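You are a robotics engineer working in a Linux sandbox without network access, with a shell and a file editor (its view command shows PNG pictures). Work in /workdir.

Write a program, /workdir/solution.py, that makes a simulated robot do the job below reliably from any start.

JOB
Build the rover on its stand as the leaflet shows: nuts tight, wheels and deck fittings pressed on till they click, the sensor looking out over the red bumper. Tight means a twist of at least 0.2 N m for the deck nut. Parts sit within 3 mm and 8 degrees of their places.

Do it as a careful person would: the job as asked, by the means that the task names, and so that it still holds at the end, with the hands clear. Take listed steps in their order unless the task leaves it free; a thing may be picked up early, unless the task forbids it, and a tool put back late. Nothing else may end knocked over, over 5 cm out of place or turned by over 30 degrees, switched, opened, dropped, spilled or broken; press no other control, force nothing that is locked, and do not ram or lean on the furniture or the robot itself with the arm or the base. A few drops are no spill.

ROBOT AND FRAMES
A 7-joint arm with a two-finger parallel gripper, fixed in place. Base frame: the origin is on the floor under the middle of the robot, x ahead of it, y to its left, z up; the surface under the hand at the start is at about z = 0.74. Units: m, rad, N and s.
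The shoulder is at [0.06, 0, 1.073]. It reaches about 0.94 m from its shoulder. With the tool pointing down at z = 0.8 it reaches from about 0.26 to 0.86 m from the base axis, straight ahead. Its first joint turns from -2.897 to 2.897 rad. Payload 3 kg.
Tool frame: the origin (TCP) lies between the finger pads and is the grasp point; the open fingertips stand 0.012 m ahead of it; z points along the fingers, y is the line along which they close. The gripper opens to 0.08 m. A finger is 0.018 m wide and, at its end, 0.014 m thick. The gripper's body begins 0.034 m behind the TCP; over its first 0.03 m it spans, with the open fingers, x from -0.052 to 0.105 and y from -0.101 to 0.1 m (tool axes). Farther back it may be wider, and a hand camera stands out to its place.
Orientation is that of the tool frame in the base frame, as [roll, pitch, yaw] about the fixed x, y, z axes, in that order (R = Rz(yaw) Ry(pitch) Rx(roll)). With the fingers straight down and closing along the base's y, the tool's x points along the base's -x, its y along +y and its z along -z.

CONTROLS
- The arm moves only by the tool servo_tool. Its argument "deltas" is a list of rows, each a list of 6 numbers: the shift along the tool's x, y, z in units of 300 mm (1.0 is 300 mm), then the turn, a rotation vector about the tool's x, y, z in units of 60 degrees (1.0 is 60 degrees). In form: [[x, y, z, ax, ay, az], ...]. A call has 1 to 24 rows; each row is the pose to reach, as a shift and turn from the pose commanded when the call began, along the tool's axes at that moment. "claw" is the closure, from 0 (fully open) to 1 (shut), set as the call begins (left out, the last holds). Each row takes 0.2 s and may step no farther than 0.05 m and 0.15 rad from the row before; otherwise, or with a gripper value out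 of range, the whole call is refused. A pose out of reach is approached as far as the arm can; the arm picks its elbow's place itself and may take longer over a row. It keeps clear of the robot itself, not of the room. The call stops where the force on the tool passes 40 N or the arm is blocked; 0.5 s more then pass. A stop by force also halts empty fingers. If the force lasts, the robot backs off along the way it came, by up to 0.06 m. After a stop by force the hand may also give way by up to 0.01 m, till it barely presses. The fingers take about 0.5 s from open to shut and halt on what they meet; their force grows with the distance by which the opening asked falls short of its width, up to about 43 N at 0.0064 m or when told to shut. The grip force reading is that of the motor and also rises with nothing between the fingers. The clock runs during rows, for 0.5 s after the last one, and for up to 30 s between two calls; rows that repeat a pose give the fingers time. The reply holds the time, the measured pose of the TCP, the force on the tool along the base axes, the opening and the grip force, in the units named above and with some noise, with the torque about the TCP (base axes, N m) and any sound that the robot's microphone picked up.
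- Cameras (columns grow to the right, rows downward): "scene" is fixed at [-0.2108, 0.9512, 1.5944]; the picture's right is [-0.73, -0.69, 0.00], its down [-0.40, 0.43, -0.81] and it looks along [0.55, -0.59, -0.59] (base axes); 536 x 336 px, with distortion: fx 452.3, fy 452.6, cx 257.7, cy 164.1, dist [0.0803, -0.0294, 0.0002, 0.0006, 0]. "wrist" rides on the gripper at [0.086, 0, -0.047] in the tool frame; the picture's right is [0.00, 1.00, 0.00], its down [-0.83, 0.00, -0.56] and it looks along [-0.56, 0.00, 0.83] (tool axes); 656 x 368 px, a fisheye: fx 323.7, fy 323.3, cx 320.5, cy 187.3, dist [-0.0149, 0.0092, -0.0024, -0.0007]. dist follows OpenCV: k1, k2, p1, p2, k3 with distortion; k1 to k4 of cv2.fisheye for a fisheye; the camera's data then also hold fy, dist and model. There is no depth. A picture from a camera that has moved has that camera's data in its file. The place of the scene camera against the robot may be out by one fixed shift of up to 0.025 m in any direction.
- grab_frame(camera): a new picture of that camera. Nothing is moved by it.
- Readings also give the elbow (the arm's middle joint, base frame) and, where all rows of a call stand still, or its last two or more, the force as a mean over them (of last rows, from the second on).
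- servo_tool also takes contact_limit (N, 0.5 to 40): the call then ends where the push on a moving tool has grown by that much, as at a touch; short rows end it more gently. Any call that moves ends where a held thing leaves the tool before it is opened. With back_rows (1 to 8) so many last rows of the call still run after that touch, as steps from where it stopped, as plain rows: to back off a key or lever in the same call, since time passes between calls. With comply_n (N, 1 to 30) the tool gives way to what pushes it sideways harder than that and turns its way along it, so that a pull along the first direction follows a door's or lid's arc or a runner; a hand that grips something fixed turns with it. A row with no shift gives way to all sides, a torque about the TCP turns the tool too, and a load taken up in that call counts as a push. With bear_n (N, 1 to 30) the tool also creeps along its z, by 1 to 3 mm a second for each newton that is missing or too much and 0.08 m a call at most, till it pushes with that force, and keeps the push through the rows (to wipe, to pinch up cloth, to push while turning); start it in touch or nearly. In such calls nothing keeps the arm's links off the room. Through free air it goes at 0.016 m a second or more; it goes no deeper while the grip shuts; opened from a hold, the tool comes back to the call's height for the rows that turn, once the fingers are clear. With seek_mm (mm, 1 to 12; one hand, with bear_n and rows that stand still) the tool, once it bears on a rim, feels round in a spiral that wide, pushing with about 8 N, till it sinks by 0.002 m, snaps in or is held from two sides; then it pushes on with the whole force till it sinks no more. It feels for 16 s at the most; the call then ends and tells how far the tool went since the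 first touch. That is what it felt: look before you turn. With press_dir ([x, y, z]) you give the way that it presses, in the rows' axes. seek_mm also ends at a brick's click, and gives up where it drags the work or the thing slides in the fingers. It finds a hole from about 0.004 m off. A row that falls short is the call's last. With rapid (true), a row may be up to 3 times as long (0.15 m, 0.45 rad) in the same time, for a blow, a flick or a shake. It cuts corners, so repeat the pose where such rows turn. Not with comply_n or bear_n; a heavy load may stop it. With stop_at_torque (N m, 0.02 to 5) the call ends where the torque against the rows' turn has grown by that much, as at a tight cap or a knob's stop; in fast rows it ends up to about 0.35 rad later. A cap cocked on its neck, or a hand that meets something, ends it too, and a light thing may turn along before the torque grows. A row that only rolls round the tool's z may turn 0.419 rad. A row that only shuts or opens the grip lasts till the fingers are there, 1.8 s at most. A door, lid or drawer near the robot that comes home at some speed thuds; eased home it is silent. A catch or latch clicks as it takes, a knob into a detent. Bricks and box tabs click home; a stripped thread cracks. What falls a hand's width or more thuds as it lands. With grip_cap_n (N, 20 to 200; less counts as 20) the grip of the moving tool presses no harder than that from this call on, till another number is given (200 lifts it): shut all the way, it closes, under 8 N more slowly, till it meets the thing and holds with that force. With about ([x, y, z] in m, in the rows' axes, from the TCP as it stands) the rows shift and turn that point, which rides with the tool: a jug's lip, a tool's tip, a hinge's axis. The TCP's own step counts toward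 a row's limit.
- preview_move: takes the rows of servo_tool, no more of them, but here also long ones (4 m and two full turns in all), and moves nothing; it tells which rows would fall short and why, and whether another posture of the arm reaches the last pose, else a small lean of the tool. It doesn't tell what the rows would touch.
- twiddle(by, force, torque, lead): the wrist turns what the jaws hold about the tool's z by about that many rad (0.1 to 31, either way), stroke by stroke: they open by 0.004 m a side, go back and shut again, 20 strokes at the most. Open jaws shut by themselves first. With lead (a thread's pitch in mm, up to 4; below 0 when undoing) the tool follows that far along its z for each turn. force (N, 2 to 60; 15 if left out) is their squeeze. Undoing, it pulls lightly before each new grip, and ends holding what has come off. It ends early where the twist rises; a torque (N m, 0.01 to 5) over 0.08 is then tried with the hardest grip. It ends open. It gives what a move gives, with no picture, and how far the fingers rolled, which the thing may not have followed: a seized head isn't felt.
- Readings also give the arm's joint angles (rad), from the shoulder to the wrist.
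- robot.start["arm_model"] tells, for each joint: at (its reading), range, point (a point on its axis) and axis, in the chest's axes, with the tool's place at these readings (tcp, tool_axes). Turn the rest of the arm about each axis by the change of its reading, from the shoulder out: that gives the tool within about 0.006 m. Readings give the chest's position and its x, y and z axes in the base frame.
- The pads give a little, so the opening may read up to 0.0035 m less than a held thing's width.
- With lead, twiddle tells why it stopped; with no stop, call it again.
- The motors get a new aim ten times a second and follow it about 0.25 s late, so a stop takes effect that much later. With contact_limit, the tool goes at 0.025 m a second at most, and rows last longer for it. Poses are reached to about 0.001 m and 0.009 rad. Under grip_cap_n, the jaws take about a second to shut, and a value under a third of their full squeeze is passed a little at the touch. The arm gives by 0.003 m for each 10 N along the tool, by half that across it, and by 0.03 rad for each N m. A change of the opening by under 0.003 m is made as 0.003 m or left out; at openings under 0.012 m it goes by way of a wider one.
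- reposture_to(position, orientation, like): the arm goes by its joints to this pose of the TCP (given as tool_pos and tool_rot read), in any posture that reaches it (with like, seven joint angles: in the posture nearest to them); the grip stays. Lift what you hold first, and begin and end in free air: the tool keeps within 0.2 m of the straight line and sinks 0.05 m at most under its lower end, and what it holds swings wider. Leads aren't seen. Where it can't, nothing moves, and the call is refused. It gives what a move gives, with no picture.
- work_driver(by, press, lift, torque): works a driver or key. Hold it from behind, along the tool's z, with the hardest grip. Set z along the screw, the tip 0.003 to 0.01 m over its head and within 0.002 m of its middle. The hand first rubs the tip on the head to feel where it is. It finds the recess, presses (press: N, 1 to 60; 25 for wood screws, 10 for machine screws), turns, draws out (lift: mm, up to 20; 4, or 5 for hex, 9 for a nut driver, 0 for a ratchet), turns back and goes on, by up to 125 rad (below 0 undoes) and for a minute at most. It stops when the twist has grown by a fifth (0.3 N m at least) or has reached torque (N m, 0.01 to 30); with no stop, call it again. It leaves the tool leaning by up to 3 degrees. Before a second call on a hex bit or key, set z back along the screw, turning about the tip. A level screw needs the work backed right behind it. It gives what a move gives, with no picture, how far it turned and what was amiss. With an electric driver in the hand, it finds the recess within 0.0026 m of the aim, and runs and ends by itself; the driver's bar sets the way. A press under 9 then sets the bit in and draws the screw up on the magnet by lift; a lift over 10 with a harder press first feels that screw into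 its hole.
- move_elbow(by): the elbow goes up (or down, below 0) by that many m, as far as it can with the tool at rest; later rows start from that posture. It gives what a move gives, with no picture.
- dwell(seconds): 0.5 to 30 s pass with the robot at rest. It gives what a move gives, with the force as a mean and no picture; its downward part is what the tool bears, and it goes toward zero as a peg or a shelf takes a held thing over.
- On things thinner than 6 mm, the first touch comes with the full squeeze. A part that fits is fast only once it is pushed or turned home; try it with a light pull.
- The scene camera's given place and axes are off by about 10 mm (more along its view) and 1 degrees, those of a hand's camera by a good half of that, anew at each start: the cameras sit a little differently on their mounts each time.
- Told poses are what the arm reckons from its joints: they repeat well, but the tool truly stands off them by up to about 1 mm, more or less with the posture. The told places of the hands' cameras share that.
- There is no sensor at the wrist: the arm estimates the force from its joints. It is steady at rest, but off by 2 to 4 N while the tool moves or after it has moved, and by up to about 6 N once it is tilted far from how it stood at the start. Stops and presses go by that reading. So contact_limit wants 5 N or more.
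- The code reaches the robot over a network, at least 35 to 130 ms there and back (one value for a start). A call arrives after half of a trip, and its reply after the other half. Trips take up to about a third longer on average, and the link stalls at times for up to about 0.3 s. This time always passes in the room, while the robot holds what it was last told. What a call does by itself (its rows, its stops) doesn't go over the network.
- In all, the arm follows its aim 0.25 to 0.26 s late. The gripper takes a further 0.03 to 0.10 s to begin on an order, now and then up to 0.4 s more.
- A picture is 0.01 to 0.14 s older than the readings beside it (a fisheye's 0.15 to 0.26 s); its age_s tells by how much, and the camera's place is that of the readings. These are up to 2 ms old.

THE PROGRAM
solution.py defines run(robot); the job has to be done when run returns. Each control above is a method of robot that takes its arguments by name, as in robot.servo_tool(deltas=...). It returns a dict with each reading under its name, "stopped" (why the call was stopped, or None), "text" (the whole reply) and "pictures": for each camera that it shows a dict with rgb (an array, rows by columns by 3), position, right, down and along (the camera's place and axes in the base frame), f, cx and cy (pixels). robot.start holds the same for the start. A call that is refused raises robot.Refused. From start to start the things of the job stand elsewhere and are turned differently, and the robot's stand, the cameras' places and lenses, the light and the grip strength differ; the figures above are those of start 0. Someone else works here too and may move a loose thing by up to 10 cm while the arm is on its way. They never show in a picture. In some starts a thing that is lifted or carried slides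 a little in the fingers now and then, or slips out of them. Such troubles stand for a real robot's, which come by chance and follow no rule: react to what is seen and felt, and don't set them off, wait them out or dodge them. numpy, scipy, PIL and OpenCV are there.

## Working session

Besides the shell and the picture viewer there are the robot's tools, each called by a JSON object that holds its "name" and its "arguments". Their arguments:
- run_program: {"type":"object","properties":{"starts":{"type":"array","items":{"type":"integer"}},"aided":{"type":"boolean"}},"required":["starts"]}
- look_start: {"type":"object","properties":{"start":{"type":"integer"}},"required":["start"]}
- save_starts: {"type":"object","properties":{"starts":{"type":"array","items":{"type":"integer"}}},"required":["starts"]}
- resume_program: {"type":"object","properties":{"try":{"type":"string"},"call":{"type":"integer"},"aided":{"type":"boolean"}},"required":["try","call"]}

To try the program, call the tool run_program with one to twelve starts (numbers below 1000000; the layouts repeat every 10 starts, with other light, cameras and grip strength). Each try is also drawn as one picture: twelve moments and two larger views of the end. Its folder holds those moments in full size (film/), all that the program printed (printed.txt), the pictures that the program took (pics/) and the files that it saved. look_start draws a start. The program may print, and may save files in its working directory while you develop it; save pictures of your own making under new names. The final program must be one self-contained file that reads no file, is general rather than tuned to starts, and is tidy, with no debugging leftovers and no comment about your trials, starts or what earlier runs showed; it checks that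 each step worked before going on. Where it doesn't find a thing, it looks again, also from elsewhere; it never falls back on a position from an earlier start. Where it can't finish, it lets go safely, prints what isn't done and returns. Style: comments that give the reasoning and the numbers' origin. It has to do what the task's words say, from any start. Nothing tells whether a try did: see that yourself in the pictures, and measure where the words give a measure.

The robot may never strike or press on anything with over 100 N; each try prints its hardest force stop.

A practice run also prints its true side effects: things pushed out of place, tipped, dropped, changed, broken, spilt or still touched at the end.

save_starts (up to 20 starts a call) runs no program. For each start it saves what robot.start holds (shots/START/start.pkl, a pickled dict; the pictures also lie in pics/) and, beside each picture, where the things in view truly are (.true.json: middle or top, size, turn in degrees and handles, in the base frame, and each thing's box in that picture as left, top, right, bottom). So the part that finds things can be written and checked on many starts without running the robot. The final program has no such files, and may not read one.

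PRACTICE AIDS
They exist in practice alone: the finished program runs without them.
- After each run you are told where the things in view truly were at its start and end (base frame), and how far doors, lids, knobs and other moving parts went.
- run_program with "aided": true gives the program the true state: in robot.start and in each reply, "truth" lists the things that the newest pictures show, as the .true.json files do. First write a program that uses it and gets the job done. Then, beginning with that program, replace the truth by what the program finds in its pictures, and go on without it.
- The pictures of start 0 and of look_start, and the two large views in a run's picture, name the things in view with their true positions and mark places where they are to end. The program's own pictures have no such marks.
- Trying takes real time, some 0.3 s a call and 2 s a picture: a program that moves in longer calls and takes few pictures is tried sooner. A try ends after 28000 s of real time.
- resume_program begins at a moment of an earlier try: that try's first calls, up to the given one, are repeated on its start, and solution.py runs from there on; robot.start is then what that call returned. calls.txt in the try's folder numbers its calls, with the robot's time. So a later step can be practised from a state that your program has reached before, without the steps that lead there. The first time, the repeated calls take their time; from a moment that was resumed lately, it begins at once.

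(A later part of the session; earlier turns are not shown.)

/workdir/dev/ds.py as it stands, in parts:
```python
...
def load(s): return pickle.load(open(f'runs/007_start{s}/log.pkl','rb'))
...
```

```bash
cd /workdir; cat dev/dry.py; grep -n "in hand" runs/015_start*/log.txt | sed -e 's/runs.015_start//' -e 's/yaw.*//' | cut -c1-190 | head -150
```

```text
"""planner + travel dry run. args: layouts (0-9 real, >=10 synthetic)"""
exec(open('dev/lib.py').read())
W={k%10:v for k,v in pickle.load(open('dev/worlds.pkl','rb')).items()}
START=pickle.load(open('shots/0/start.pkl','rb'))
def cradles(parts): return [Body(CRADLE,pose([*p.T[:2,3],TABLE_Z])@rot_z(heading(p.T[:,2])+np.pi/2)) for p in parts if p.kind.name=='wheel']
def world(n):
    if n<10:
        C,lf,ps=W[n];return C,lf,[Part(KINDS[k],T) for k,T in ps]
    rng=np.random.default_rng(n);C,lf,_=W[n%10];U=rng.uniform
    parts=[];fixed=[Body(CHASSIS,C),Body(STAND,C),Body(LEAFLET,lf)];h=heading(C[:,0])
    def far(T,k):
        m=apply(T,KINDS[k].shape.middle);return np.hypot(m[0]-0.06,m[1])>0.875 or np.hypot(m[0],m[1])<0.35
    def at(k,x,y,yaw,rest=0): return pose([*apply(C,[x,y,0])[:2],0])@rot_z(h+yaw*DEG)@KINDS[k].laid[rest]
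    def ok(ps,g=0.02):
        for p in ps:
            P=apply(p.T,p.shape.points)
            if far(p.T,p.kind.name) or min(b.distance(P).min() for b in fixed[1:]+parts)<g or fixed[0].distance(P).min()<0.004: return False
            x,y,_=apply(inv(C),p.middle)
            if abs(x)<0.105 and abs(y)<0.063: return False
        return True
    def add(f,g=0.02):
        for _ in range(2000):
            ps=f()
            if ok(ps,g): parts.extend(ps);fixed.extend(cradles(ps));return
        raise Exception('layout')
    add(lambda:[Part(KINDS['deck'],at('deck',U(-.07,.05),U(.108,.22),rng.choice([0,0,0,90,-90])+U(-11,11)))])
    def pair(s):
        x,y,a=U(-.1,.1),s*U(.27,.4),U(-32,32);f=rng.choice([0,180])
        return [Part(KINDS['wheel'],at('wheel',x+d*np.cos(a*DEG),y+d*np.sin(a*DEG),a+f)) for d in (-.05,.05)]
    add(lambda:pair(1));add(lambda:pair(-1))
    for i in range(4): add(lambda:[Part(KINDS['motor'],at('motor',U(-.11,.17),U(-.3,0),U(-35,35)+180*(i%2),i//2))],0.012)
    for k,y in (('power pack',(-.46,0)),('spacer',(-.44,0)),('spacer',(-.44,0)),('control unit',(-.08,.45)),('nut',(-.12,.45)),('nut',(-.12,.45)),('beacon',(-.15,.46)),('beacon',(-.15,.46)),('sensor',(0,.4))):
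        add(lambda:[Part(KINDS[k],at(k,U(-.22,.2),U(*y),U(0,360)))])
    return C,lf,parts
class Fake:
    class Refused(Exception): pass
    def __init__(s):
        s.start=dict(START);s.kin=Kinematics(START);s.q=np.array(START['joint angles']);s.T=Arm(s).T;s.t=0;s.w=0.08
    def servo_tool(s,deltas,claw=None,**k):
        o=s.T;last=np.zeros(6);text=''
        if not 0<len(deltas)<=24: raise s.Refused('rows')
        for d in deltas:
            d=np.array(d)*np.r_[[.3]*3,[60*DEG]*3];a,b=gap(twist(last),twist(d));last=d
            if a>0.05 or b>0.15: raise s.Refused(f'step {a} {b}')
            q=s.q.copy();q[2]*=0.9
            q,ok=s.kin.solve([o@twist(d)],q,0.0);s.q=q[0];s.t+=0.2
            if not ok[0]: s.T=s.kin.forward(q)[0][0];text='out of reach';print('      fake miss',mm(inv(s.T)@o@twist(d)),s.q);break
            s.T=o@twist(d)
        if claw is not None: s.w=0.08*(1-claw)
        s.t+=0.6
        return {'tool_pos':s.T[:3,3],'tool_rot':Rotation.from_matrix(s.T[:3,:3]).as_euler('xyz'),'joint angles':s.q,'grip_width':s.w,'stopped':None,'text':text,'force':[0,0,0]}
class Dry(Job):
    def take(s,part,g):
        arm=s.arm;s.n+=1
        if s.n>60: raise Exception('loop')
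        s.msg=f"{part.kind.name} at {np.round(apply(inv(s.scene.chassis.T),part.middle)[:2]*1000)} r{np.hypot(*part.middle[:2]):.2f} lean {lean(part.T@g.hold)/DEG:.0f} op+{(g.opening-g.width)*1000:.0f} w{g.width*1000:.0f} cost {g.cost:.1f}"
        tool=part.T@g.hold
        arm.travel(tool@shift(z=-HOVER),s.scene.room(),g.opening)
        assert arm.line(tool),'descent'
        arm.grip(g.width);arm.load,arm.hold=part,g.hold
        assert arm.rows([moved(tool,e) for e in g.exit]),'exit'
    def put(s,T):
        arm=s.arm;s.say('MOVE',s.msg,'->',np.round(apply(inv(s.scene.chassis.T),T[:3,3])[:2]*1000),f'lean {lean(T@arm.hold)/DEG:.0f} up',np.round(T[2,:3]))
        arm.travel(moved(T@arm.hold,0.03*EZ),s.scene.room());assert arm.line(T@arm.hold),'put'
        arm.load.T=T;arm.load=None;assert arm.line(arm.T@shift(z=-HOVER)),'back'
    def install(s,seat,goal):
        arm=s.arm;C=s.scene.chassis.T;tool=C@goal@arm.hold;part=arm.load
        if VERB>1:s.say('fit',s.msg,f'lean {lean(tool)/DEG:.0f}')
        arm.travel(moved(tool,-C[:3,:3]@seat.way*(seat.entry+0.025)),s.scene.room());assert arm.line(tool),'seat'
        arm.load=None;part.T,part.fitted,seat.part=C@goal,True,part;assert arm.line(arm.T@shift(z=-HOVER)),'back'
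    def say(s,*a):
        if VERB:print('   ',*a,f'[{time.process_time()-s.t0:.0f}]',flush=True)
import os;VERB=int(os.environ.get('V',1))
def make(n,cls=Dry,robot=None):
    C,lf,parts=world(n);job=cls(robot or Fake());sc=job.scene;job.n=0;job.t0=time.process_time();job.msg=''
    sc.chassis=Part(ROVER,C);sc.leaflet=Body(LEAFLET,lf);sc.fixed=[sc.chassis,Body(STAND,C)]+cradles(parts);sc.parts=parts
    sc.table=cv2.convexHull(np.vstack([apply(b.T,b.shape.points)[:,:2] for b in sc.bodies()]).astype(np.float32))
    return job
def dry(n):
    job=make(n);sc=job.scene;bad=0
    if VERB:print('layout',n)
    for step in job.steps:
        try:
            while not all(z.part for z in step): job.advance(step)
        except (Trouble,AssertionError) as e:
            bad+=1;k=step[0].kind
            print('  FAIL',n,e,[(np.round(apply(inv(sc.chassis.T),p.middle)[:2]*1000),round(float(np.hypot(p.middle[0]-0.06,p.middle[1])),2)) for p in sc.loose(k)] if 'no way to take' in str(e) else job.msg+' '+traceback.format_exc().split('\n')[-8 if isinstance(e,Trouble) else -4].strip(),flush=True)
            job.arm.load=None;job.arm.robot.__init__();job.arm.reading=job.arm.robot.start
            for p,z in zip(sc.loose(k),[z for z in step if not z.part]):p.T=sc.chassis.T@z.T;p.fitted=True;z.part=p
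    print('done',n,'bad',bad,'takes',job.n,'simt',round(job.arm.robot.t),'cpu',round(time.process_time()-job.t0),flush=True)
if __name__=='__main__' and 'dry.py' in sys.argv[0]:
    for a in sys.argv[1:]: dry(int(a))
100/log.txt:17:[30 t78 c28] in hand sensor 0.1119 0.192 [-0.03 -0.   -0.81] [-0.   -2.26  0.  ] 0.0216 truth distance sensor off [-0.5  0.7  0. ] 
100/log.txt:24:[43 t100 c29] in hand power pack 0.584 0.9007 [ 0.46  1.47 -1.2 ] [ 0.17  0.25 -0.06] 0.0577 truth power pack off [-1.3  0.  -0.8] 
100/log.txt:31:[56 t122 c31] in hand power pack 0.8143 0.8615 [-0.1   0.08 -1.37] [-0.09 -0.11  0.07] 0.0335 truth power pack off [ 0.5  0.5 -0.4] 
100/log.txt:42:[70 t146 c31] in hand motor 0.0836 0.673 [-2.2   1.2  -1.53] [0.09 0.4  0.51] 0.0182 truth drive motor off [ 0.8 -0.5  0.2] 
100/log.txt:54:[86 t180 c32] in hand motor 0.459 0.5593 [0.06 0.33 0.16] [ 0.09 -2.95 -0.06] 0.0611 truth drive motor off [-1.6 -0.5 -0.5] 
100/log.txt:65:[100 t205 c33] in hand motor 0.4054 0.6535 [ 0.74  0.57 -0.53] [0.   1.59 0.28] 0.0182 truth drive motor off [-1.2  0.1 -0.6] 
100/log.txt:76:[113 t226 c34] in hand motor 0.3913 0.489 [ 1.71  0.87 -1.24] [-0.02 -3.45 -0.04] 0.0616 truth drive motor off [-1.5 -0.1 -0.8] 
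100/log.txt:83:[127 t253 c35] in hand motor 0.2745 0.6779 [0.73 0.57 0.83] [0.05 0.89 0.22] 0.0182 truth drive motor off [-0.4  0.2 -1.9] 
100/log.txt:95:[140 t275 c37] in hand spacer 0.1472 0.4556 [-0.39  0.3  -1.05] [ 0.07 -2.4   0.  ] 0.014 truth spacer off [-0.9  0.1 -0. ] 
100/log.txt:106:[153 t299 c39] in hand spacer 0.2553 0.9073 [ 1.59  0.7  -2.1 ] [ 0.1  -0.14  0.1 ] 0.0138 truth spacer off [-0.4  0.9 -0.9] 
100/log.txt:114:[166 t322 c40] in hand spacer 0.4285 0.5343 [ 0.46 -0.03 -1.04] [ 0.01 -5.78  0.  ] 0.014 truth spacer off [-0.1  1.1 -0.6] 
100/log.txt:125:[179 t346 c41] in hand deck 0.132 0.9184 [0.47 0.4  2.46] [-0.2  -1.97  0.21] 0.0296 truth rover deck off [ 1.   0.1 -4.4] 
100/log.txt:137:[192 t371 c42] in hand nut 0.4877 0.5249 [-3.94  0.19  1.38] [-0.03 -2.11 -0.  ] 0.0252 truth deck nut off [-0.8  0.8 -0.2] 
100/log.txt:155:[224 t620 c45] in hand nut 0.2795 0.424 [-5.07  0.36  2.67] [-0.   -1.82 -0.  ] 0.0252 truth deck nut off [-1.   0.8 -0.8] 
100/log.txt:172:[250 t881 c47] in hand wheel 0.2741 0.7115 [-1.61  1.15  0.7 ] [ 0.    0.88 -0.01] 0.0549 truth rover wheel off [-0.9 -0.2 -1.2] 
100/log.txt:187:[264 t908 c49] in hand wheel 0.1244 0.701 [-2.45 -0.85  5.44] [-0.    0.55  0.01] 0.0546 truth rover wheel off [ 1.6 -0.  -4.8] 
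100/log.txt:204:[282 t945 c51] in hand wheel 0.2697 0.8557 [-0.6   1.07  0.39] [0.   0.85 0.09] 0.0549 truth rover wheel off [-1.5  1.  -1. ] 
100/log.txt:219:[296 t972 c53] in hand wheel 0.7983 0.845 [-2.11 -0.11  0.47] [0.   1.05 0.05] 0.0549 truth rover wheel off [-0.4  0.1 -0.3] 
100/log.txt:234:[310 t999 c55] in hand control unit 0.7391 0.8931 [ 0.06  0.2  -1.14] [ 0.24 -1.99 -0.19] 0.0556 truth control unit off [ 0.8  0.7 -0.5] 
100/log.txt:241:[323 t1022 c58] in hand control unit 0.6905 0.8469 [ 0.12 -0.25 -1.38] [ 0.23  0.01 -0.13] 0.0556 truth control unit off [1.  0.8 0. ] 
100/log.txt:256:[337 t1049 c63] in hand beacon 0.2253 0.6027 [-0.89  0.57 -0.56] [0.   4.56 0.06] 0.0151 truth beacon light off [-0.8  0.8  0.3] 
100/log.txt:276:[405 t1186 c79] in hand beacon 0.3223 0.6175 [-1.    0.63  0.27] [ 0.    0.54 -0.04] 0.0151 truth beacon light off [-0.8  0.2 -0.9] 
100/log.txt:283:[420 t1219 c81] in hand beacon 0.4563 0.3281 [12.01 -0.01 -7.94] [-0.    6.72  0.  ] 0.0148 truth beacon light off [ 0.2 -0.5 -1.6] 
100/log.txt:290:[434 t1246 c84] in hand beacon 0.4506 0.8563 [-0.71  0.74 -0.22] [-0.01 -0.93  0.  ] 0.0151 truth beacon light off [-0.1  0.8 -0.4] 
103/log.txt:31:[47 t122 c36] in hand power pack 0.8291 0.8103 [-1.39 -0.17  1.33] [ 0.01  0.26 -0.01] 0.0575 truth power pack off [ 0.4  0.4 -2.2] 
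103/log.txt:38:[60 t144 c36] in hand power pack 0.7419 0.8346 [-0.3   0.26 -0.1 ] [ 0.04 -0.18 -0.09] 0.0332 truth power pack off [ 0.2  0.1 -1.4] 
103/log.txt:49:[74 t172 c37] in hand motor 0.5053 0.5252 [-1.18 -0.12  1.14] [ 0.2   0.31 -0.14] 0.061 truth drive motor off [ 0.  -0.3 -0.9] 
103/log.txt:60:[87 t193 c38] in hand motor 0.3239 0.4776 [-2.58  0.01  2.58] [ 0.01 -2.24  0.01] 0.0181 truth drive motor off [-0.8  0.  -0.5] 
103/log.txt:71:[102 t222 c39] in hand motor 0.5349 0.6847 [-1.87  0.04  0.5 ] [0.   1.64 0.05] 0.0181 truth drive motor off [ 0.9  0.2 -0.6] 
103/log.txt:94:[132 t290 c45] in hand motor 0.1103 0.4436 [-1.42 -0.1   9.8 ] [-0.01  8.84 -0.06] 0.0178 truth drive motor off [ 0.3  0.1 -7.5] 
103/log.txt:104:[141 t307 c46] in hand motor 0.0781 0.4653 [ 1.88 -0.15  2.78] [ 0.02  3.84 -0.07] 0.0178 truth drive motor off [-0.1  0.1 -6.5] 
103/log.txt:114:[161 t355 c50] in hand motor 0.5145 0.5351 [-0.55 -0.06  0.73] [ 0.02 -0.1  -0.07] 0.0181 truth drive motor off [ 0.4 -0.1 -0.4] 
103/log.txt:125:[175 t380 c52] in hand spacer 0.1367 0.5311 [-0.74  0.08 -1.27] [ 0.02 -4.15  0.  ] 0.014 truth spacer off [ 0.4 -0.1 -0.2] 
103/log.txt:137:[189 t410 c54] in hand spacer 0.0313 0.2256 [-0.2   0.   -0.63] [ 0.    0.49 -0.  ] 0.0143 truth spacer off [-0.6 -0.3  0.2] 
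103/log.txt:144:[203 t437 c57] in hand spacer 0.4771 0.6009 [-0.26  0.32 -0.03] [ 0.07 -0.13  0.  ] 0.014 truth spacer off [-0.9  0.  -0.5] 
103/log.txt:155:[216 t462 c58] in hand deck 0.8022 0.9057 [ 1.06  0.12 -0.05] [-0.2  -0.1  -0.24] 0.0294 truth rover deck off [ 0.1 -0.3 -0.5] 
103/log.txt:166:[229 t488 c60] in hand nut 0.457 0.6191 [-1.04 -0.42 -0.43] [-0.01 -0.35  0.  ] 0.0246 truth deck nut off [-0.5  0.4  0.8] 
103/log.txt:184:[256 t686 c65] in hand nut 0.3861 0.7173 [-2.39 -0.39  2.06] [-0.01 -4.82 -0.01] 0.0251 truth deck nut off [-0.5  0.3 -1.2] 
103/log.txt:191:[269 t708 c68] in hand nut 0.6932 0.7012 [-0.53 -0.13 -0.62] [-0.02 -0.27 -0.  ] 0.0248 truth deck nut off [-0.2  0.5 -0.2] 
103/log.txt:208:[296 t902 c70] in hand wheel 0.4111 0.733 [-2.12 -0.8   1.09] [-0.    0.44 -0.15] 0.0548 truth rover wheel off [ 0.6  0.4 -0.4] 
103/log.txt:222:[309 t925 c71] in hand wheel 0.4183 0.7232 [-1.56 -0.82  1.68] [-0.    0.86  0.1 ] 0.0548 truth rover wheel off [-0.   0.4 -0.9] 
103/log.txt:236:[322 t948 c72] in hand wheel 0.6377 0.8621 [-1.65 -0.42  1.82] [-0.    1.11  0.03] 0.0548 truth rover wheel off [-0.3  0.3 -1. ] 
103/log.txt:250:[335 t973 c76] in hand wheel 0.15 0.9827 [-0.37 -0.47 -0.92] [ 0.03 -0.03 -0.19] 0.0197 truth rover wheel off [0.9 0.1 0.1] 
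103/log.txt:258:[348 t998 c78] in hand wheel 0.5117 0.7338 [-0.39  0.46  1.08] [ 0.    0.91 -0.04] 0.0548 truth rover wheel off [-1.   0.1 -0.5] 
103/log.txt:272:[363 t1026 c79] in hand control unit 0.5823 0.8381 [-0.05  0.48  0.2 ] [-0.08  0.2   0.21] 0.0551 truth rover deck off [-12.8   2.  -44.8] 
103/log.txt:288:[379 t1062 c83] in hand beacon 0.2809 0.9333 [-1.98  0.6   1.91] [0.03 6.52 0.05] 0.0235 truth beacon light off [ 0.  -0.5 -1.2] 
103/log.txt:296:[393 t1094 c88] in hand beacon 0.6937 0.7017 [0.36 0.03 0.77] [ 0.02 -2.41 -0.01] 0.0149 truth beacon light off [-0.7 -0.4 -0.7] 
103/log.txt:306:[410 t1128 c96] in hand beacon 0.7302 0.946 [-0.52 -0.38 -0.24] [-0.02 -2.49 -0.  ] 0.0151 truth beacon light off [ 0.2  0.5 -0.4] 
103/log.txt:321:[424 t1157 c99] in hand beacon 0.6336 0.9631 [-0.53 -0.49 -0.12] [0.   0.92 0.04] 0.0149 truth beacon light off [-0.7  0.4 -0.4] 
103/log.txt:328:[438 t1182 c100] in hand beacon 0.0 0.0 [-0.  0. -0.] [-0. -0.  0.] 0.0146 truth beacon light off [-1.1 -0.1  0.4] 
103/log.txt:335:[451 t1204 c102] in hand beacon 0.7553 0.9709 [ 0.23 -0.43  0.29] [-0.   -1.46  0.  ] 0.0146 truth beacon light off [-1.4 -0.  -0.6] 
103/log.txt:358:[479 t1261 c108] in hand sensor 0.2934 0.4532 [0.52 0.12 0.35] [-0.08  2.87  0.04] 0.0454 truth rover wheel off [-71.9 -97.8  24.2] 
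103/log.txt:365:[494 t1295 c111] in hand sensor 0.4087 0.8896 [-5.56  0.01  4.64] [ 0.07 -1.69 -0.04] 0.0454 truth rover wheel off [-77.2  13.1 -93.3] 
103/log.txt:372:[508 t1324 c114] in hand sensor 0.4623 0.4768 [ 0.39  0.   -1.2 ] [-0.01  0.31  0.  ] 0.0454 truth beacon light off [ -1.3  36.8 -45.3] 
105/log.txt:18:[33 t84 c30] in hand control unit 0.2331 0.8466 [-1.11 -0.35 -1.45] [-0.   -1.02 -0.03] 0.0436 truth control unit off [ 0.7 -0.3 -0.1] 
105/log.txt:29:[51 t132 c45] in hand beacon 0.0854 0.989 [-2.19 -0.52 -2.05] [-0.02 -0.19 -0.05] 0.0234 truth beacon light off [0.3 0.4 1.8] 
105/log.txt:37:[65 t155 c46] in hand power pack 0.6134 0.9042 [ 0.38 -0.73 -0.22] [ 0.2  -0.01 -0.17] 0.0573 truth power pack off [-0.8  0.1 -0.8] 
105/log.txt:44:[79 t180 c46] in hand power pack 0.7696 0.8505 [-0.95 -0.04  0.17] [ 0.02 -0.35 -0.27] 0.0334 truth power pack off [-0.2  0.1 -1.9] 
105/log.txt:57:[95 t217 c47] in hand motor 0.4022 0.4604 [-0.53 -0.53  0.94] [ 0.09 -2.37 -0.01] 0.0611 truth drive motor off [-0.4 -0.6 -1.1] 
105/log.txt:68:[110 t246 c48] in hand motor 0.3944 0.5505 [-0.99 -0.72  0.95] [ 0.09 -3.09 -0.16] 0.0611 truth drive motor off [-0.2 -0.2 -0.1] 
105/log.txt:79:[124 t272 c49] in hand motor 0.3365 0.4871 [-0.06  0.05  3.81] [-0.01  9.31  0.03] 0.0181 truth drive motor off [-1.  -0.5 -0.2] 
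105/log.txt:92:[140 t306 c50] in hand motor 0.1562 0.7 [-2.8   0.23 -0.5 ] [-0.02 -1.    0.11] 0.0181 truth drive motor off [ 2.3 -0.4 -0.7] 
105/log.txt:107:[156 t336 c58] in hand spacer 0.5814 0.9124 [ 1.88 -0.4  -1.12] [-0.06 -0.04 -0.05] 0.0141 truth spacer off [-0.2 -0.4 -0.3] 
105/log.txt:114:[169 t358 c60] in hand spacer 0.3173 0.4418 [ 0.05 -0.04 -0.69] [-0.01  0.83 -0.  ] 0.0141 truth spacer off [-0.8  0.2 -0.4] 
105/log.txt:125:[182 t382 c62] in hand spacer 0.4359 0.0 [0. 0. 0.] [ 0.  0. -0.] 0.014 truth spacer off [-1.  0.  0.] 
105/log.txt:132:[195 t404 c63] in hand spacer 0.3443 0.3475 [-0.41 -0.07  1.65] [-0.02 -0.33  0.  ] 0.0143 truth spacer off [-0.3  0.3 -0.8] 
105/log.txt:143:[208 t426 c64] in hand deck 0.7076 0.9266 [-0.17 -0.05 -0.17] [ 0.2   0.05 -0.15] 0.0296 truth rover deck off [-0.4 -0.2 -0.9] 
105/log.txt:154:[221 t449 c65] in hand nut 0.3305 0.5447 [-6.81 -0.31  3.55] [-0.01 -4.71 -0.  ] 0.0245 truth deck nut off [-0.9 -0.2 -0.8] 
105/log.txt:172:[253 t754 c68] in hand nut 0.4413 0.5532 [-3.46 -0.36  1.29] [ 0.01 -1.52  0.  ] 0.0246 truth deck nut off [-0.7  0.4 -0.7] 
105/log.txt:189:[279 t1041 c70] in hand wheel 0.5681 0.7311 [-1.57 -0.36  1.2 ] [-0.    1.33  0.01] 0.0548 truth rover wheel off [ 0.5 -0.2  0. ] 
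105/log.txt:203:[292 t1062 c72] in hand wheel 0.4057 0.7216 [-1.59 -0.56  2.61] [-0.    1.08  0.05] 0.0548 truth rover wheel off [ 0.2 -0.3 -2.2] 
105/log.txt:217:[305 t1086 c74] in hand wheel 0.6164 0.8655 [-1.89 -0.37  0.9 ] [-0.    1.15 -0.1 ] 0.0548 truth rover wheel off [ 0.3 -0.4 -0.1] 
105/log.txt:231:[318 t1110 c77] in hand wheel 0.2681 0.9795 [ 0.56 -0.42 -0.65] [ 0.07 -0.08 -0.15] 0.0197 truth rover wheel off [-0.2  0.   0.1] 
105/log.txt:239:[331 t1134 c79] in hand wheel 0.578 0.8608 [-2.19 -0.43  0.47] [-0.    0.72 -0.13] 0.0548 truth rover wheel off [ 0.6 -0.2 -0. ] 
105/log.txt:253:[345 t1159 c80] in hand control unit 0.8118 0.8605 [ 0.58  0.14 -0.88] [-0.05  0.19  0.03] 0.0555 truth control unit off [-1.2 -0.2 -0.1] 
105/log.txt:272:[363 t1194 c84] in hand beacon 0.0 0.0 [ 0. -0. -0.] [-0. -0.  0.] 0.015 truth beacon light off [ 0.2 -0.4  0.4] 
105/log.txt:282:[379 t1220 c87] in hand beacon 0.9106 0.9828 [-0.83 -0.18  0.47] [-0.02 -1.09 -0.  ] 0.0149 truth beacon light off [-0.1 -0.3  0.2] 
105/log.txt:297:[393 t1250 c89] in hand beacon 0.0 0.0 [ 0. -0. -0.] [-0. -0.  0.] 0.0147 truth beacon light off [-0.4  0.3  1. ] 
105/log.txt:304:[406 t1272 c90] in hand beacon 0.7699 0.9163 [-0.95 -0.29  0.68] [ 0.01 -0.28  0.  ] 0.0153 truth beacon light off [-1.1  0.1 -0.4] 
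105/log.txt:319:[421 t1307 c92] in hand sensor 0.3203 0.726 [-2.25 -0.04  2.93] [-0.12 -1.96  0.07] 0.0453 truth rover wheel off [-77.4 -46.6 -96.6] 
105/log.txt:326:[435 t1335 c95] in hand sensor 0.7123 0.5673 [-1.67 -0.05  1.31] [ 0.03 11.89 -0.04] 0.0455 truth beacon light off [  2.6  35.1 -45.2] 
107/log.txt:21:[40 t109 c44] in hand sensor 0.7375 0.7403 [-0.26  0.   -0.37] [ 0.02  0.52 -0.02] 0.0214 truth rover wheel off [-70.3  78.  -13.9] 
107/log.txt:28:[53 t132 c45] in hand power pack 0.5409 0.8421 [ 0.62 -0.01 -1.83] [ 0.03 -0.08 -0.07] 0.0575 truth power pack off [-1.7 -0.5 -1.1] 
107/log.txt:35:[66 t153 c46] in hand power pack 0.2024 0.8479 [ 0.48  0.91 -1.86] [ 0.1  -0.37  0.08] 0.0333 truth power pack off [-1.9 -0.7 -0.4] 
107/log.txt:47:[80 t180 c47] in hand motor 0.4837 0.5634 [-1.58  0.18  0.43] [ 0.13 -0.14 -0.1 ] 0.0612 truth drive motor off [-0.4 -1.6 -1.4] 
107/log.txt:58:[93 t201 c48] in hand motor 0.0891 0.7581 [-0.5   0.58 -1.49] [0.05 1.35 0.27] 0.0185 truth drive motor off [-1.1 -0.6 -0.7] 
107/log.txt:70:[106 t224 c49] in hand motor 0.4094 0.5296 [-2.27 -0.19  1.61] [ 0.02 -1.84 -0.11] 0.0184 truth drive motor off [-1.7 -0.1 -1.3] 
107/log.txt:80:[119 t246 c50] in hand motor 0.337 0.4078 [-0.03  0.33 -0.95] [-0.04  0.24  0.02] 0.0615 truth drive motor off [-1.3 -0.8 -0.9] 
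107/log.txt:87:[133 t272 c51] in hand motor 0.218 0.4207 [-1.94 -0.32  1.97] [ 0.01  3.21 -0.16] 0.0184 truth drive motor off [-1.   0.4 -0.6] 
107/log.txt:99:[148 t296 c52] in hand spacer 0.096 0.1909 [ 2.61 -0.03 -1.78] [ -0.   -10.15  -0.  ] 0.0143 truth spacer off [-2.7 -1.3 -0.3] 
107/log.txt:109:[161 t320 c53] in hand spacer 0.142 0.3597 [-1.33  0.06  2.36] [-0.01 12.26  0.  ] 0.0141 truth spacer off [-2.7 -0.   0.3] 
107/log.txt:119:[175 t344 c54] in hand deck 0.6555 0.7525 [ 0.18  0.05 -0.14] [-0.3  -0.35 -0.21] 0.0235 truth rover deck off [-0.5 -1.  -2. ] 
107/log.txt:131:[190 t369 c55] in hand nut 0.0086 0.544 [-2.94  0.31 -1.07] [ 0.09 -0.31  0.  ] 0.0252 truth deck nut off [ 0.3 -0.7 -0.3] 
107/log.txt:150:[218 t609 c64] in hand nut 0.0102 0.5493 [-4.25  0.04  0.87] [ 0.01 -4.83  0.  ] 0.0247 truth deck nut off [ 0.3 -0.8  0.1] 
107/log.txt:158:[231 t631 c67] in hand nut 0.0097 0.5668 [-2.64  0.07 -0.2 ] [-0.01 -0.6  -0.  ] 0.0247 truth deck nut off [-1.3 -0.3  0.4] 
107/log.txt:177:[258 t827 c69] in hand wheel 0.6701 0.8395 [-0.91 -0.39 -0.37] [-0.    0.93  0.  ] 0.0547 truth rover wheel off [-1.1  0.1 -0.5] 
107/log.txt:191:[271 t849 c70] in hand wheel 0.8049 0.8463 [-0.89 -0.15  0.06] [0.   1.12 0.13] 0.0547 truth rover wheel off [-0.9  0.2 -1.3] 
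107/log.txt:205:[284 t872 c72] in hand wheel 0.5925 0.7645 [-0.71 -0.22 -0.9 ] [-0.01 -0.76 -0.04] 0.0549 truth rover wheel off [-1.4 -0.5 -0.2] 
107/log.txt:222:[301 t902 c76] in hand wheel 0.9381 0.9929 [-0.17  0.11 -0.43] [-0.   -0.01  0.04] 0.0197 truth rover wheel off [-0.2 -0.7 -1.9] 
107/log.txt:232:[317 t929 c77] in hand wheel 0.78 0.9142 [-1.18  0.29 -0.06] [ 0.    0.24 -0.13] 0.0547 truth rover wheel off [-0.7 -0.2 -1. ] 
107/log.txt:246:[330 t953 c80] in hand control unit 0.8116 0.9096 [ 0.22  0.17 -0.93] [-0.07 -0.26  0.12] 0.0435 truth rover wheel off [ 64.9 122.4   0. ] 
107/log.txt:253:[343 t979 c82] in hand control unit 0.058 0.8383 [ 0.37  0.42 -2.54] [ 0.18 -0.16 -0.05] 0.0556 truth rover deck off [-13.9   1.7 -48.9] 
107/log.txt:273:[364 t1030 c91] in hand beacon 0.0185 0.6836 [ 0.03  0.   -3.17] [0.   1.36 0.  ] 0.015 truth beacon light off [-1.1  0.2  1.7] 
107/log.txt:284:[382 t1070 c99] in hand beacon 0.0 0.0 [ 0.  0. -0.] [ 0.  0. -0.] 0.0151 truth beacon light off [-1.9 -0.4  5.6] 
107/log.txt:297:[401 t1105 c109] in hand beacon 0.9516 0.976 [-1.03  0.04 -0.43] [ 0.01 -1.3   0.  ] 0.015 truth beacon light off [-0.4 -0.6 -0. ] 
107/log.txt:312:[415 t1132 c114] in hand beacon 0.7039 0.7273 [ 0.72  0.08 -1.03] [-0.   -1.02  0.01] 0.015 truth beacon light off [-2.9 -1.  -0.6] 
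107/log.txt:319:[429 t1159 c117] in hand beacon 0.6179 0.6668 [-1.68 -0.01  1.41] [-0.01 -0.44  0.01] 0.0146 truth beacon light off [-1.   0.6 -1.2] 
107/log.txt:326:[443 t1185 c121] in hand beacon 0.0838 0.9077 [ 0.15 -0.25 -1.62] [ 0.01 -2.2   0.  ] 0.0153 truth beacon light off [-1.4 -0.1  0.1] 
107/log.txt:342:[457 t1219 c123] in hand sensor 0.4839 0.466 [ 1.4  -0.09 -1.17] [-0.03  3.14 -0.01] 0.0456 truth rover wheel off [-18.3 160.1  30.5] 
107/log.txt:355:[481 t1266 c126] in hand sensor 0.0394 0.3863 [-1.99 -0.06 -0.47] [ 0.06  3.18 -0.04] 0.0456 truth beacon light off [  0.1  37.1 -46.2] 
109/log.txt:18:[33 t91 c34] in hand sensor 0.0435 0.1946 [0.23 0.05 1.22] [0.01 0.48 0.01] 0.0227 truth rover wheel off [ 30.8  85.3 -13.8] 
109/log.txt:25:[46 t115 c35] in hand power pack 0.1791 0.5809 [ 0.5  -0.7   3.31] [ 0.01  1.93 -0.1 ] 0.0331 truth power pack off [-0.5  0.9 -5.6] 
109/log.txt:38:[61 t137 c36] in hand motor 0.4121 0.7194 [ 0.43  0.4  -0.48] [0.04 0.11 0.16] 0.018 truth drive motor off [ 1.  -0.1 -1.2] 
109/log.txt:70:[99 t209 c44] in hand motor 0.4453 0.549 [-0.91 -0.26 -0.67] [-0.02 -6.94 -0.12] 0.0184 truth drive motor off [-1.  -0.9  1.5] 
109/log.txt:81:[113 t237 c45] in hand motor 0.3918 0.5208 [ 0.24  0.41 -0.86] [-0.06 -1.93 -0.03] 0.0616 truth drive motor off [-0.7 -0.5 -0.3] 
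109/log.txt:88:[126 t261 c46] in hand motor 0.492 0.7963 [ 2.25  0.22 -0.62] [0.07 0.34 0.05] 0.0184 truth drive motor off [-1.3  0.3 -1.2] 
109/log.txt:101:[141 t286 c47] in hand motor 0.4374 0.5409 [-0.2   0.44 -0.27] [-0.01 -2.1   0.01] 0.0616 truth drive motor off [-0.2 -0.2 -1.8] 
109/log.txt:108:[154 t309 c48] in hand motor 0.4472 0.4676 [-1.   -0.03  0.5 ] [-0.02 -0.95  0.  ] 0.018 truth drive motor off [-0.2 -0.3 -0.1] 
109/log.txt:128:[182 t365 c56] in hand spacer 0.6734 0.7395 [-0.82  0.   -0.39] [-0.   -0.21  0.  ] 0.014 truth spacer off [-1.  -0.6 -0.4] 
109/log.txt:141:[201 t399 c63] in hand spacer 0.203 0.3462 [ 0.43  0.06 -0.32] [ 0.01  4.44 -0.  ] 0.0137 truth spacer off [-1.3 -0.4 -0.1] 
109/log.txt:152:[214 t426 c66] in hand spacer 0.1439 0.1263 [-0.22 -0.   -0.44] [-0.    0.19  0.  ] 0.013 truth spacer off [1.3 1.9 1.3] 
109/log.txt:162:[231 t456 c69] in hand spacer 0.1142 0.2325 [ 1.22 -0.    1.46] [ 0.   -0.38 -0.  ] 0.0137 truth spacer off [ 0.6 -0.2  0.4] 
109/log.txt:169:[245 t484 c72] in hand spacer 0.3165 0.3043 [-0.04  0.01  0.1 ] [-0.    0.33 -0.  ] 0.014 truth spacer off [-0.   0.3 -0. ] 
109/log.txt:180:[258 t510 c74] in hand deck 0.7881 0.8196 [ 0.64  0.08 -0.47] [-0.08 -0.12 -0.07] 0.0295 truth rover deck off [ 0.2 -0.1 -1. ] 
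109/log.txt:200:[280 t556 c88] in hand nut 0.4017 0.5158 [-0.78  0.33 -0.24] [ 0.05 -0.82  0.  ] 0.0252 truth deck nut off [-0.1  0.5 -1. ] 
109/log.txt:217:[306 t822 c90] in hand nut 0.2453 0.3922 [-9.7   0.08  3.89] [-0.01 -7.18 -0.  ] 0.0252 truth deck nut off [-1.  -0.6 -1. ] 
109/log.txt:233:[332 t1042 c93] in hand wheel 0.248 0.8255 [-1.19  0.71  0.14] [0.   0.58 0.15] 0.0547 truth rover wheel off [-0.5  0.2 -0.1] 
109/log.txt:248:[345 t1064 c94] in hand wheel 0.0877 0.7522 [-1.29  0.93  5.33] [0.   0.42 0.1 ] 0.0547 truth rover wheel off [-0.4 -0.5 -4.9] 
109/log.txt:264:[360 t1091 c96] in hand wheel 0.3912 0.7218 [-1.73  0.49  0.68] [ 0.    0.61 -0.  ] 0.0547 truth rover wheel off [-0.6 -0.  -0.9] 
109/log.txt:284:[380 t1153 c212] in hand wheel 0.4953 0.9842 [ 0.1   0.27 -0.59] [-0.05 -0.03  0.1 ] 0.0198 truth rover wheel off [ 1.3  0.8 -1.1] 
109/log.txt:291:[394 t1184 c214] in hand wheel 0.2465 0.8412 [-0.3  -0.78 -0.31] [0.   0.85 0.1 ] 0.0547 truth rover wheel off [-1.8 -0.2  0.1] 
109/log.txt:306:[408 t1210 c216] in hand control unit 0.575 0.8651 [-0.01  0.64 -0.16] [0.11 0.16 0.1 ] 0.0436 truth rover wheel off [-72.8 100.4  23.7] 
109/log.txt:313:[421 t1234 c218] in hand control unit 0.7214 0.8123 [ 0.66 -0.47 -1.24] [ 0.    0.18 -0.07] 0.0554 truth rover deck off [-12.8  -0.7 -46.6] 
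109/log.txt:328:[435 t1263 c223] in hand beacon 0.134 0.9486 [-1.71  0.26 -0.88] [ 0.  0. -0.] 0.0148 truth beacon light off [-1.5  0.3  0.7] 
109/log.txt:336:[451 t1298 c226] in hand beacon 0.728 0.7855 [-1.76 -0.04  0.76] [-0.01 -1.33  0.01] 0.0151 truth beacon light off [-0.2  0.5 -1.1] 
109/log.txt:343:[465 t1326 c230] in hand beacon 0.7512 0.9403 [-1.6   0.35  1.13] [ 0.04  0.84 -0.  ] 0.0148 truth beacon light off [-0.  -0.2 -0.7] 
109/log.txt:358:[480 t1363 c235] in hand beacon 0.1954 0.4693 [-0.95  0.06 -0.57] [-0.    0.64 -0.  ] 0.0148 truth beacon light off [-0.6  0.3  0.2] 
109/log.txt:373:[510 t1432 c243] in hand beacon 0.9234 0.9787 [-1.18  0.15  1.37] [ 0.    0.12 -0.  ] 0.0151 truth beacon light off [-0.3  0.2 -1.9] 
109/log.txt:380:[523 t1452 c244] in hand beacon 0.9568 0.9747 [ 0.28 -0.11 -0.23] [ 0.   -1.59  0.  ] 0.0148 truth beacon light off [ 0.  -0.4 -0.5] 
109/log.txt:402:[548 t1508 c250] in hand sensor 0.1886 0.6056 [-2.79  0.01  1.41] [ 0.01 -5.95 -0.  ] 0.0454 truth rover wheel off [ -24.3 -114.4  -12.8] 
109/log.txt:418:[573 t1565 c267] in hand sensor 0.2885 0.3018 [ 0.55  0.01 -0.81] [-0.03  0.74  0.03] 0.0454 truth rover wheel off [108.2 -16.8  62.8] 
109/log.txt:431:[597 t1614 c271] in hand sensor 0.0761 0.4458 [-0.76  0.28  0.46] [-0.03 -0.32  0.05] 0.0454 truth beacon light off [  0.9  37.1 -46.5] 
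```

```bash
cd /workdir; for s in 100 103 105 107 109; do echo == $s; grep -n -B3 -A3 "left the tool" runs/015_start$s/log.txt | grep -v CHECKPOINT | sed -E 's/np.float64//g; s/servo_tool //; s/ +/ /g' | cut -c1-210; done
```

```text
== 100
261-[343 t1057 c65] MOVE beacon [0.294 0.3503 0.7483] cost 4.9236 to [0.294 0.3503 0.7405] [0. 0. 1.]
262-[345 t1063 c66] confirm beacon [0.84] 0.9634 [-3.64 -0.05 -0.41] [-0.01 0.56 0. ] truth beacon light off [-1.4 -0.1 0.2] yaw 1.0 tilt 90
263-[347 t1068 c66] gripped beacon 0.0151 0.016 [ 0.5 -0.07 -0.45] [-0.36 0.19 0.03] [-2.2 -2.7 -0.6] lean 54.9874
264:[349 t1074 c66] deltas=20 F [-2.0, 0.0, 2.1] M [0.19, -0.19, 0.17] w 0.0 ['heard: thud', 'stopped in row 16: the held thing left the tool; the commanded pose is now the measured one']
265-[349 t1074 c66] TROUBLE the arm was stopped on its way
266-[350 t1075 c66] dwell seconds=0.5 F [-1.7, 0.4, 1.1] M [0.07, -0.16, 0.16] w 0.0 ['heard: thud, thud']
== 103
81-[110 t241 c40] MOVE motor [0.3299 0.5448 0.7513] cost 4.0633 to [0.2774 0.6345 0.7515] [ 0. 0. -1.]
82-[112 t246 c40] confirm motor [0.53, 0.39] 0.7793 [-0.03 -0.25 -0.05] [ 0. -0. -0.06] truth drive motor off [-0.3 0. 0.4] yaw 42.0 tilt 90
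83-[114 t251 c40] gripped motor 0.0613 0.062 [ 0.35 -0.07 0.97] [-0.24 0.38 0.07] [-1.4 1.6 0.2] lean 24.9974
84:[116 t255 c40] deltas=2 F [-1.8, -0.3, 1.2] M [-0.09, 0.03, -0.15] w 0.0011 ['stopped in row 2: the held thing left the tool; the commanded pose is now the measured one']
85-[116 t255 c40] TROUBLE the arm was stopped on its way
87-[124 t268 c41] rover 0.764 693.6909 [ 0.68 -0.02 -0. ] [0. 0. 1.44] truth power pack off [-0.1 0.6 6.7] yaw -44.0 tilt 0
--
347-[458 t1216 c102] MOVE sensor [0.5444 0.4715 0.7512] cost 3.0688 to [0.5255 0.3836 0.7405] [0. 0. 1.]
348-[461 t1223 c103] confirm sensor [0.92] 0.9354 [0.06 0.4 0.66] [-0.62 0.03 0.04] truth rover wheel off [ 50.3 -42.4 -53.8] yaw 50.0 tilt 91
349-[463 t1228 c103] gripped sensor 0.0454 0.046 [-0.29 -0.04 0.03] [-0.12 0.06 0.09] [-0.8 -0.6 -1.4] lean 45.0268
350:[464 t1231 c103] deltas=7 F [-1.4, -0.9, 0.1] M [0.21, -0.07, -0.27] w 0.0 ['stopped in row 7: the held thing left the tool; the commanded pose is now the measured one']
351-[464 t1231 c103] TROUBLE the sensor did not come along
353-[472 t1245 c104] rover 0.8731 281.0414 [ 0.25 -0.1 0. ] [-0. -0. -0.05] truth rover deck off [-0.1 0.7 0.4] yaw -45.0 tilt 0
== 105
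== 107
== 109
46-[67 t146 c36] FIT motor [0.2391 0.5792 0.7517] cost 1.4658
47-[69 t148 c36] confirm motor [0.6, 0.52] 0.7514 [-1.05 -0.04 0.04] [0. 0.04 0.28] truth drive motor off [-0.3 0.1 0.7] yaw -123.0 tilt 90
48-[71 t154 c36] gripped motor 0.018 0.019 [-0.22 0.69 -0.3 ] [-0.29 -0.04 -0.2 ] [0.1 1.8 1.6] lean 0.048
49:[73 t157 c36] deltas=8 F [-2.4, 0.6, -0.2] M [-0.06, -0.13, 0.02] w 0.0 ['heard: thud', 'stopped in row 3: the held thing left the tool; the commanded pose is now the measured one']
50-[73 t157 c36] TROUBLE the arm was stopped on its way
52-[81 t168 c37] rover 0.7316 792.6032 [-0.34 0.61 -0. ] [-0. -0. 0.02] truth power pack off [-0.3 -0. 7.4] yaw 135.0 tilt 0
--
116-[160 t317 c49] FIT spacer [0.2436 0.4758 0.7518] cost 0.7503
117-[162 t320 c49] confirm spacer [0.69] 0.8624 [-0.26 0.84 0. ] [0. 0. 4.05] truth spacer off [-0.6 0.6 0.8] yaw 176.0 tilt 0
118-[164 t326 c49] gripped spacer 0.0144 0.0148 [ 0.34 0.09 -0.41] [ 0.03 -0.11 0.08] [-1.2 0.4 1. ] lean 0.0032
119:[166 t330 c49] deltas=11 F [-1.6, 0.7, -1.4] M [-0.08, 0.01, 0.02] w 0.0 ['stopped in row 8: the held thing left the tool; the commanded pose is now the measured one']
120-[166 t330 c49] TROUBLE the arm was stopped on its way
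122-[174 t342 c50] rover 0.7609 1194.8864 [-0.13 0.23 0. ] [-0. 0. 0.01] truth power pack off [-0.6 0.2 7.4] yaw 135.0 tilt 0
--
362-[486 t1371 c236] MOVE beacon [0.4936 0.1725 0.7483] cost 6.3677 to [0.2546 0.4631 0.7405] [0. 0. 1.]
363-[489 t1379 c236] confirm beacon [0.82] 0.9624 [-3.67 -0.04 1.31] [-0.01 0.14 0. ] truth beacon light off [-0.9 -0.4 0.3] yaw -150.0 tilt 90
364-[491 t1384 c236] gripped beacon 0.0151 0.016 [ 0.25 -0.08 -0.27] [ 0. 0.01 -0.27] [-0.9 1. 1.1] lean 54.9911
365:[494 t1396 c237] deltas=20 F [0.9, 0.9, -0.3] M [-0.08, 0.3, 0.07] w 0.0 ['heard: thud', 'stopped in row 18: the held thing left the tool; the commanded pose is now the measured one']
366-[494 t1396 c237] TROUBLE the arm was stopped on its way
368-[503 t1412 c238] rover 0.6814 360.0319 [ 0.82 -0.34 0. ] [-0. 0. 0.97] truth rover deck off [-0.2 -0.2 1.1] yaw -45.0 tilt 0
```

```bash
cd /workdir; ls runs/015_start100 | grep -v '^[ps][0-9]' ; ls runs/015_start100/film; head -c 1500 runs/015_start100/calls.txt; ls runs/015_start109/*.txt; grep -c . runs/015_start109/calls.txt
```

```text
calls.txt
film
film.png
log.txt
pics
printed.txt
solution.py
00_0s.png
01_73s.png
02_107s.png
03_173s.png
04_270s.png
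05_371s.png
06_854s.png
07_1109s.png
08_1377s.png
09_1699s.png
10_1984s.png
11_2363s.png
1 1.7 s servo_tool
2 2.5 s grab_frame
3 5.2 s servo_tool
4 6.0 s grab_frame
5 7.9 s servo_tool
6 8.7 s grab_frame
7 12.9 s servo_tool
8 13.7 s grab_frame
9 15.6 s servo_tool
10 16.4 s grab_frame
11 21.4 s servo_tool
12 22.2 s grab_frame
13 24.3 s servo_tool
14 25.1 s grab_frame
15 27.4 s servo_tool
16 28.2 s grab_frame
17 30.5 s servo_tool
18 31.3 s grab_frame
19 33.4 s servo_tool
20 34.2 s grab_frame
21 52.4 s servo_tool
22 53.2 s grab_frame
23 54.5 s dwell
24 67.6 s servo_tool
25 68.4 s grab_frame
26 71.9 s servo_tool
27 72.9 s servo_tool
28 74.9 s servo_tool
29 78.5 s servo_tool
30 79.2 s grab_frame
31 81.0 s servo_tool
32 82.5 s servo_tool
33 83.3 s servo_tool
34 84.4 s servo_tool
35 85.8 s servo_tool
36 86.9 s dwell
37 90.0 s servo_tool
38 90.8 s grab_frame
39 94.2 s servo_tool
40 95.7 s servo_tool
41 97.7 s servo_tool
42 99.9 s servo_tool
43 100.8 s grab_frame
44 102.5 s servo_tool
45 104.2 s servo_tool
46 105.1 s servo_tool
47 106.1 s servo_tool
48 107.5 s servo_tool
49 108.5 s dwell
50 112.4 s servo_tool
51 113.2 s grab_frame
52 116.5 s servo_tool
53 118.1 s servo_tool
54 120.1 s servo_tool
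55 122.2 s servo_tool
56 123.0 s grab_frame
57 124.1 s servo_tool
58 126.0 s servo_tool
59 127.0 s servo_tool
60 128.5 s servo_tool
61 129.2 s grab_frame
62 130.4 s dwell
63 132.4 s servo_tool
64 133.2 s grab_frame
65 136.5 s servo_tool
66 137.9 s servo_tool
67 140.0 s servo_tool
68 144.7 s servo_tool
69 145.9 s servo_tool
70 146.7 s grab_frame
71 147.8 s servo_tool
72 149.9 s servruns/015_start109/calls.txt
runs/015_start109/log.txt
runs/015_start109/printed.txt
607
```

```bash
cd /workdir; rm -rf src_bak2; cp -r src src_bak2; grep -h -A6 "twiddle" runs/015_start10[05]/log.txt | grep -E "twiddle|stop_at" | sed -E 's/np.float64//g; s/servo_tool //; s/ +/ /g; s/; the commanded pose is now the measured one//' | cut -c1-330; python3 - <<'E'
import json,glob
zs=[]
for f in sorted(glob.glob('shots/*/pics/*wrist*.true.json'))[:40]:
    t=json.load(open(f))
    t=t if isinstance(t,list) else t.get('things',t)
    for o in t:
        if 'chassis' in o['name']: zs.append((f.split('/')[1],o.get('centre',o.get('middle'))[2]))
print(zs)
E
```

```text
[197 t439 c43] twiddle by=31 force=20 torque=0.45 lead=1 F [0.3, -1.2, -2.1] M [0.16, 0.04, 0.03] w 0.0395 ['fingers rolled: 18.85', 'strokes: 7']
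[198 t499 c43] twiddle by=31 force=20 torque=0.45 lead=1 F [0.1, -0.2, -1.4] M [0.13, 0.14, 0.04] w 0.0395 ['fingers rolled: 15.708', 'strokes: 6']
[199 t544 c43] twiddle by=31 force=20 torque=0.45 lead=1 F [-0.6, -0.9, -1.1] M [0.11, -0.04, 0.1] w 0.0403 ['fingers rolled: 6.528', 'strokes: 5', 'stopped: it turns too hard, or the strokes slip, at about 0.33 N m']
[200 t574 c43] twiddle by=31 force=20 torque=0.45 lead=1 F [1.0, 1.3, -2.1] M [-0.1, 0.16, 0.07] w 0.0403 ['fingers rolled: 4.014', 'strokes: 4', 'stopped: it turns too hard, or the strokes slip, at about 0.36 N m']
[204 t584 c43] deltas=20 stop_at_torque=0.22 F [0.6, 0.4, -3.2] M [-0.07, 0.25, -0.07] w 0.0247 ['stopped in row 20: the torque grew by the amount asked']
[229 t687 c46] twiddle by=31 force=20 torque=0.45 lead=1 F [0.1, 0.8, -0.9] M [0.01, 0.03, -0.03] w 0.0395 ['fingers rolled: 18.151', 'strokes: 7']
[230 t756 c46] twiddle by=31 force=20 torque=0.45 lead=1 F [-0.2, -0.1, -0.7] M [0.01, 0.02, 0.16] w 0.0395 ['fingers rolled: 18.85', 'strokes: 7']
[231 t792 c46] twiddle by=31 force=20 torque=0.45 lead=1 F [0.5, 1.2, -1.3] M [-0.13, 0.11, 0.06] w 0.0403 ['fingers rolled: 4.555', 'strokes: 4', 'stopped: it turns too hard, or the strokes slip, at about 0.34 N m']
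[232 t854 c46] twiddle by=31 force=20 torque=0.45 lead=1 F [-2.0, 1.0, -1.3] M [-0.15, -0.16, 0.0] w 0.0393 ['fingers rolled: 16.755', 'strokes: 6']
[236 t858 c46] deltas=20 stop_at_torque=0.22 F [-1.0, -0.1, -2.7] M [-0.19, 0.06, 0.03] w 0.0252 ['stopped in row 3: the torque grew by the amount asked']
[226 t517 c65] twiddle by=31 force=20 torque=0.45 lead=1 F [0.2, -0.1, -1.6] M [-0.07, -0.02, 0.04] w 0.0389 ['fingers rolled: 18.675', 'strokes: 7']
[227 t585 c65] twiddle by=31 force=20 torque=0.45 lead=1 F [-0.1, -1.1, 1.1] M [0.08, -0.1, -0.06] w 0.0388 ['fingers rolled: 18.85', 'strokes: 7']
[228 t650 c66] twiddle by=31 force=20 torque=0.45 lead=1 F [0.3, 0.4, 0.0] M [-0.07, -0.11, -0.01] w 0.039 ['fingers rolled: 15.708', 'strokes: 6']
[229 t714 c66] twiddle by=31 force=20 torque=0.45 lead=1 F [-0.8, -0.7, -0.2] M [-0.05, -0.17, -0.02] w 0.039 ['fingers rolled: 15.708', 'strokes: 6']
[233 t719 c66] deltas=20 stop_at_torque=0.22 F [-1.0, -1.2, 1.3] M [-0.01, -0.14, 0.09] w 0.0248 ['stopped in row 6: the torque grew by the amount asked']
[258 t823 c68] twiddle by=31 force=20 torque=0.45 lead=1 F [0.3, -1.7, -0.3] M [0.09, -0.12, -0.01] w 0.0388 ['fingers rolled: 18.85', 'strokes: 7']
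[259 t883 c69] twiddle by=31 force=20 torque=0.45 lead=1 F [0.4, -1.2, -0.1] M [-0.05, -0.06, 0.03] w 0.0388 ['fingers rolled: 15.708', 'strokes: 6']
[260 t942 c69] twiddle by=31 force=20 torque=0.45 lead=1 F [0.3, -2.0, 0.2] M [0.23, 0.07, -0.11] w 0.039 ['fingers rolled: 11.013', 'strokes: 6', 'stopped: it turns too hard, or the strokes slip, at about 0.41 N m']
[261 t1014 c69] twiddle by=31 force=20 torque=0.45 lead=1 F [0.7, 0.0, 0.4] M [-0.02, -0.03, -0.11] w 0.039 ['fingers rolled: 14.573', 'strokes: 7', 'stopped: it turns too hard, or the strokes slip, at about 0.42 N m']
[265 t1019 c69] deltas=20 stop_at_torque=0.22 F [0.5, -0.2, -0.6] M [-0.1, -0.03, 0.01] w 0.0251 ['stopped in row 3: the torque grew by the amount asked']
[]
```

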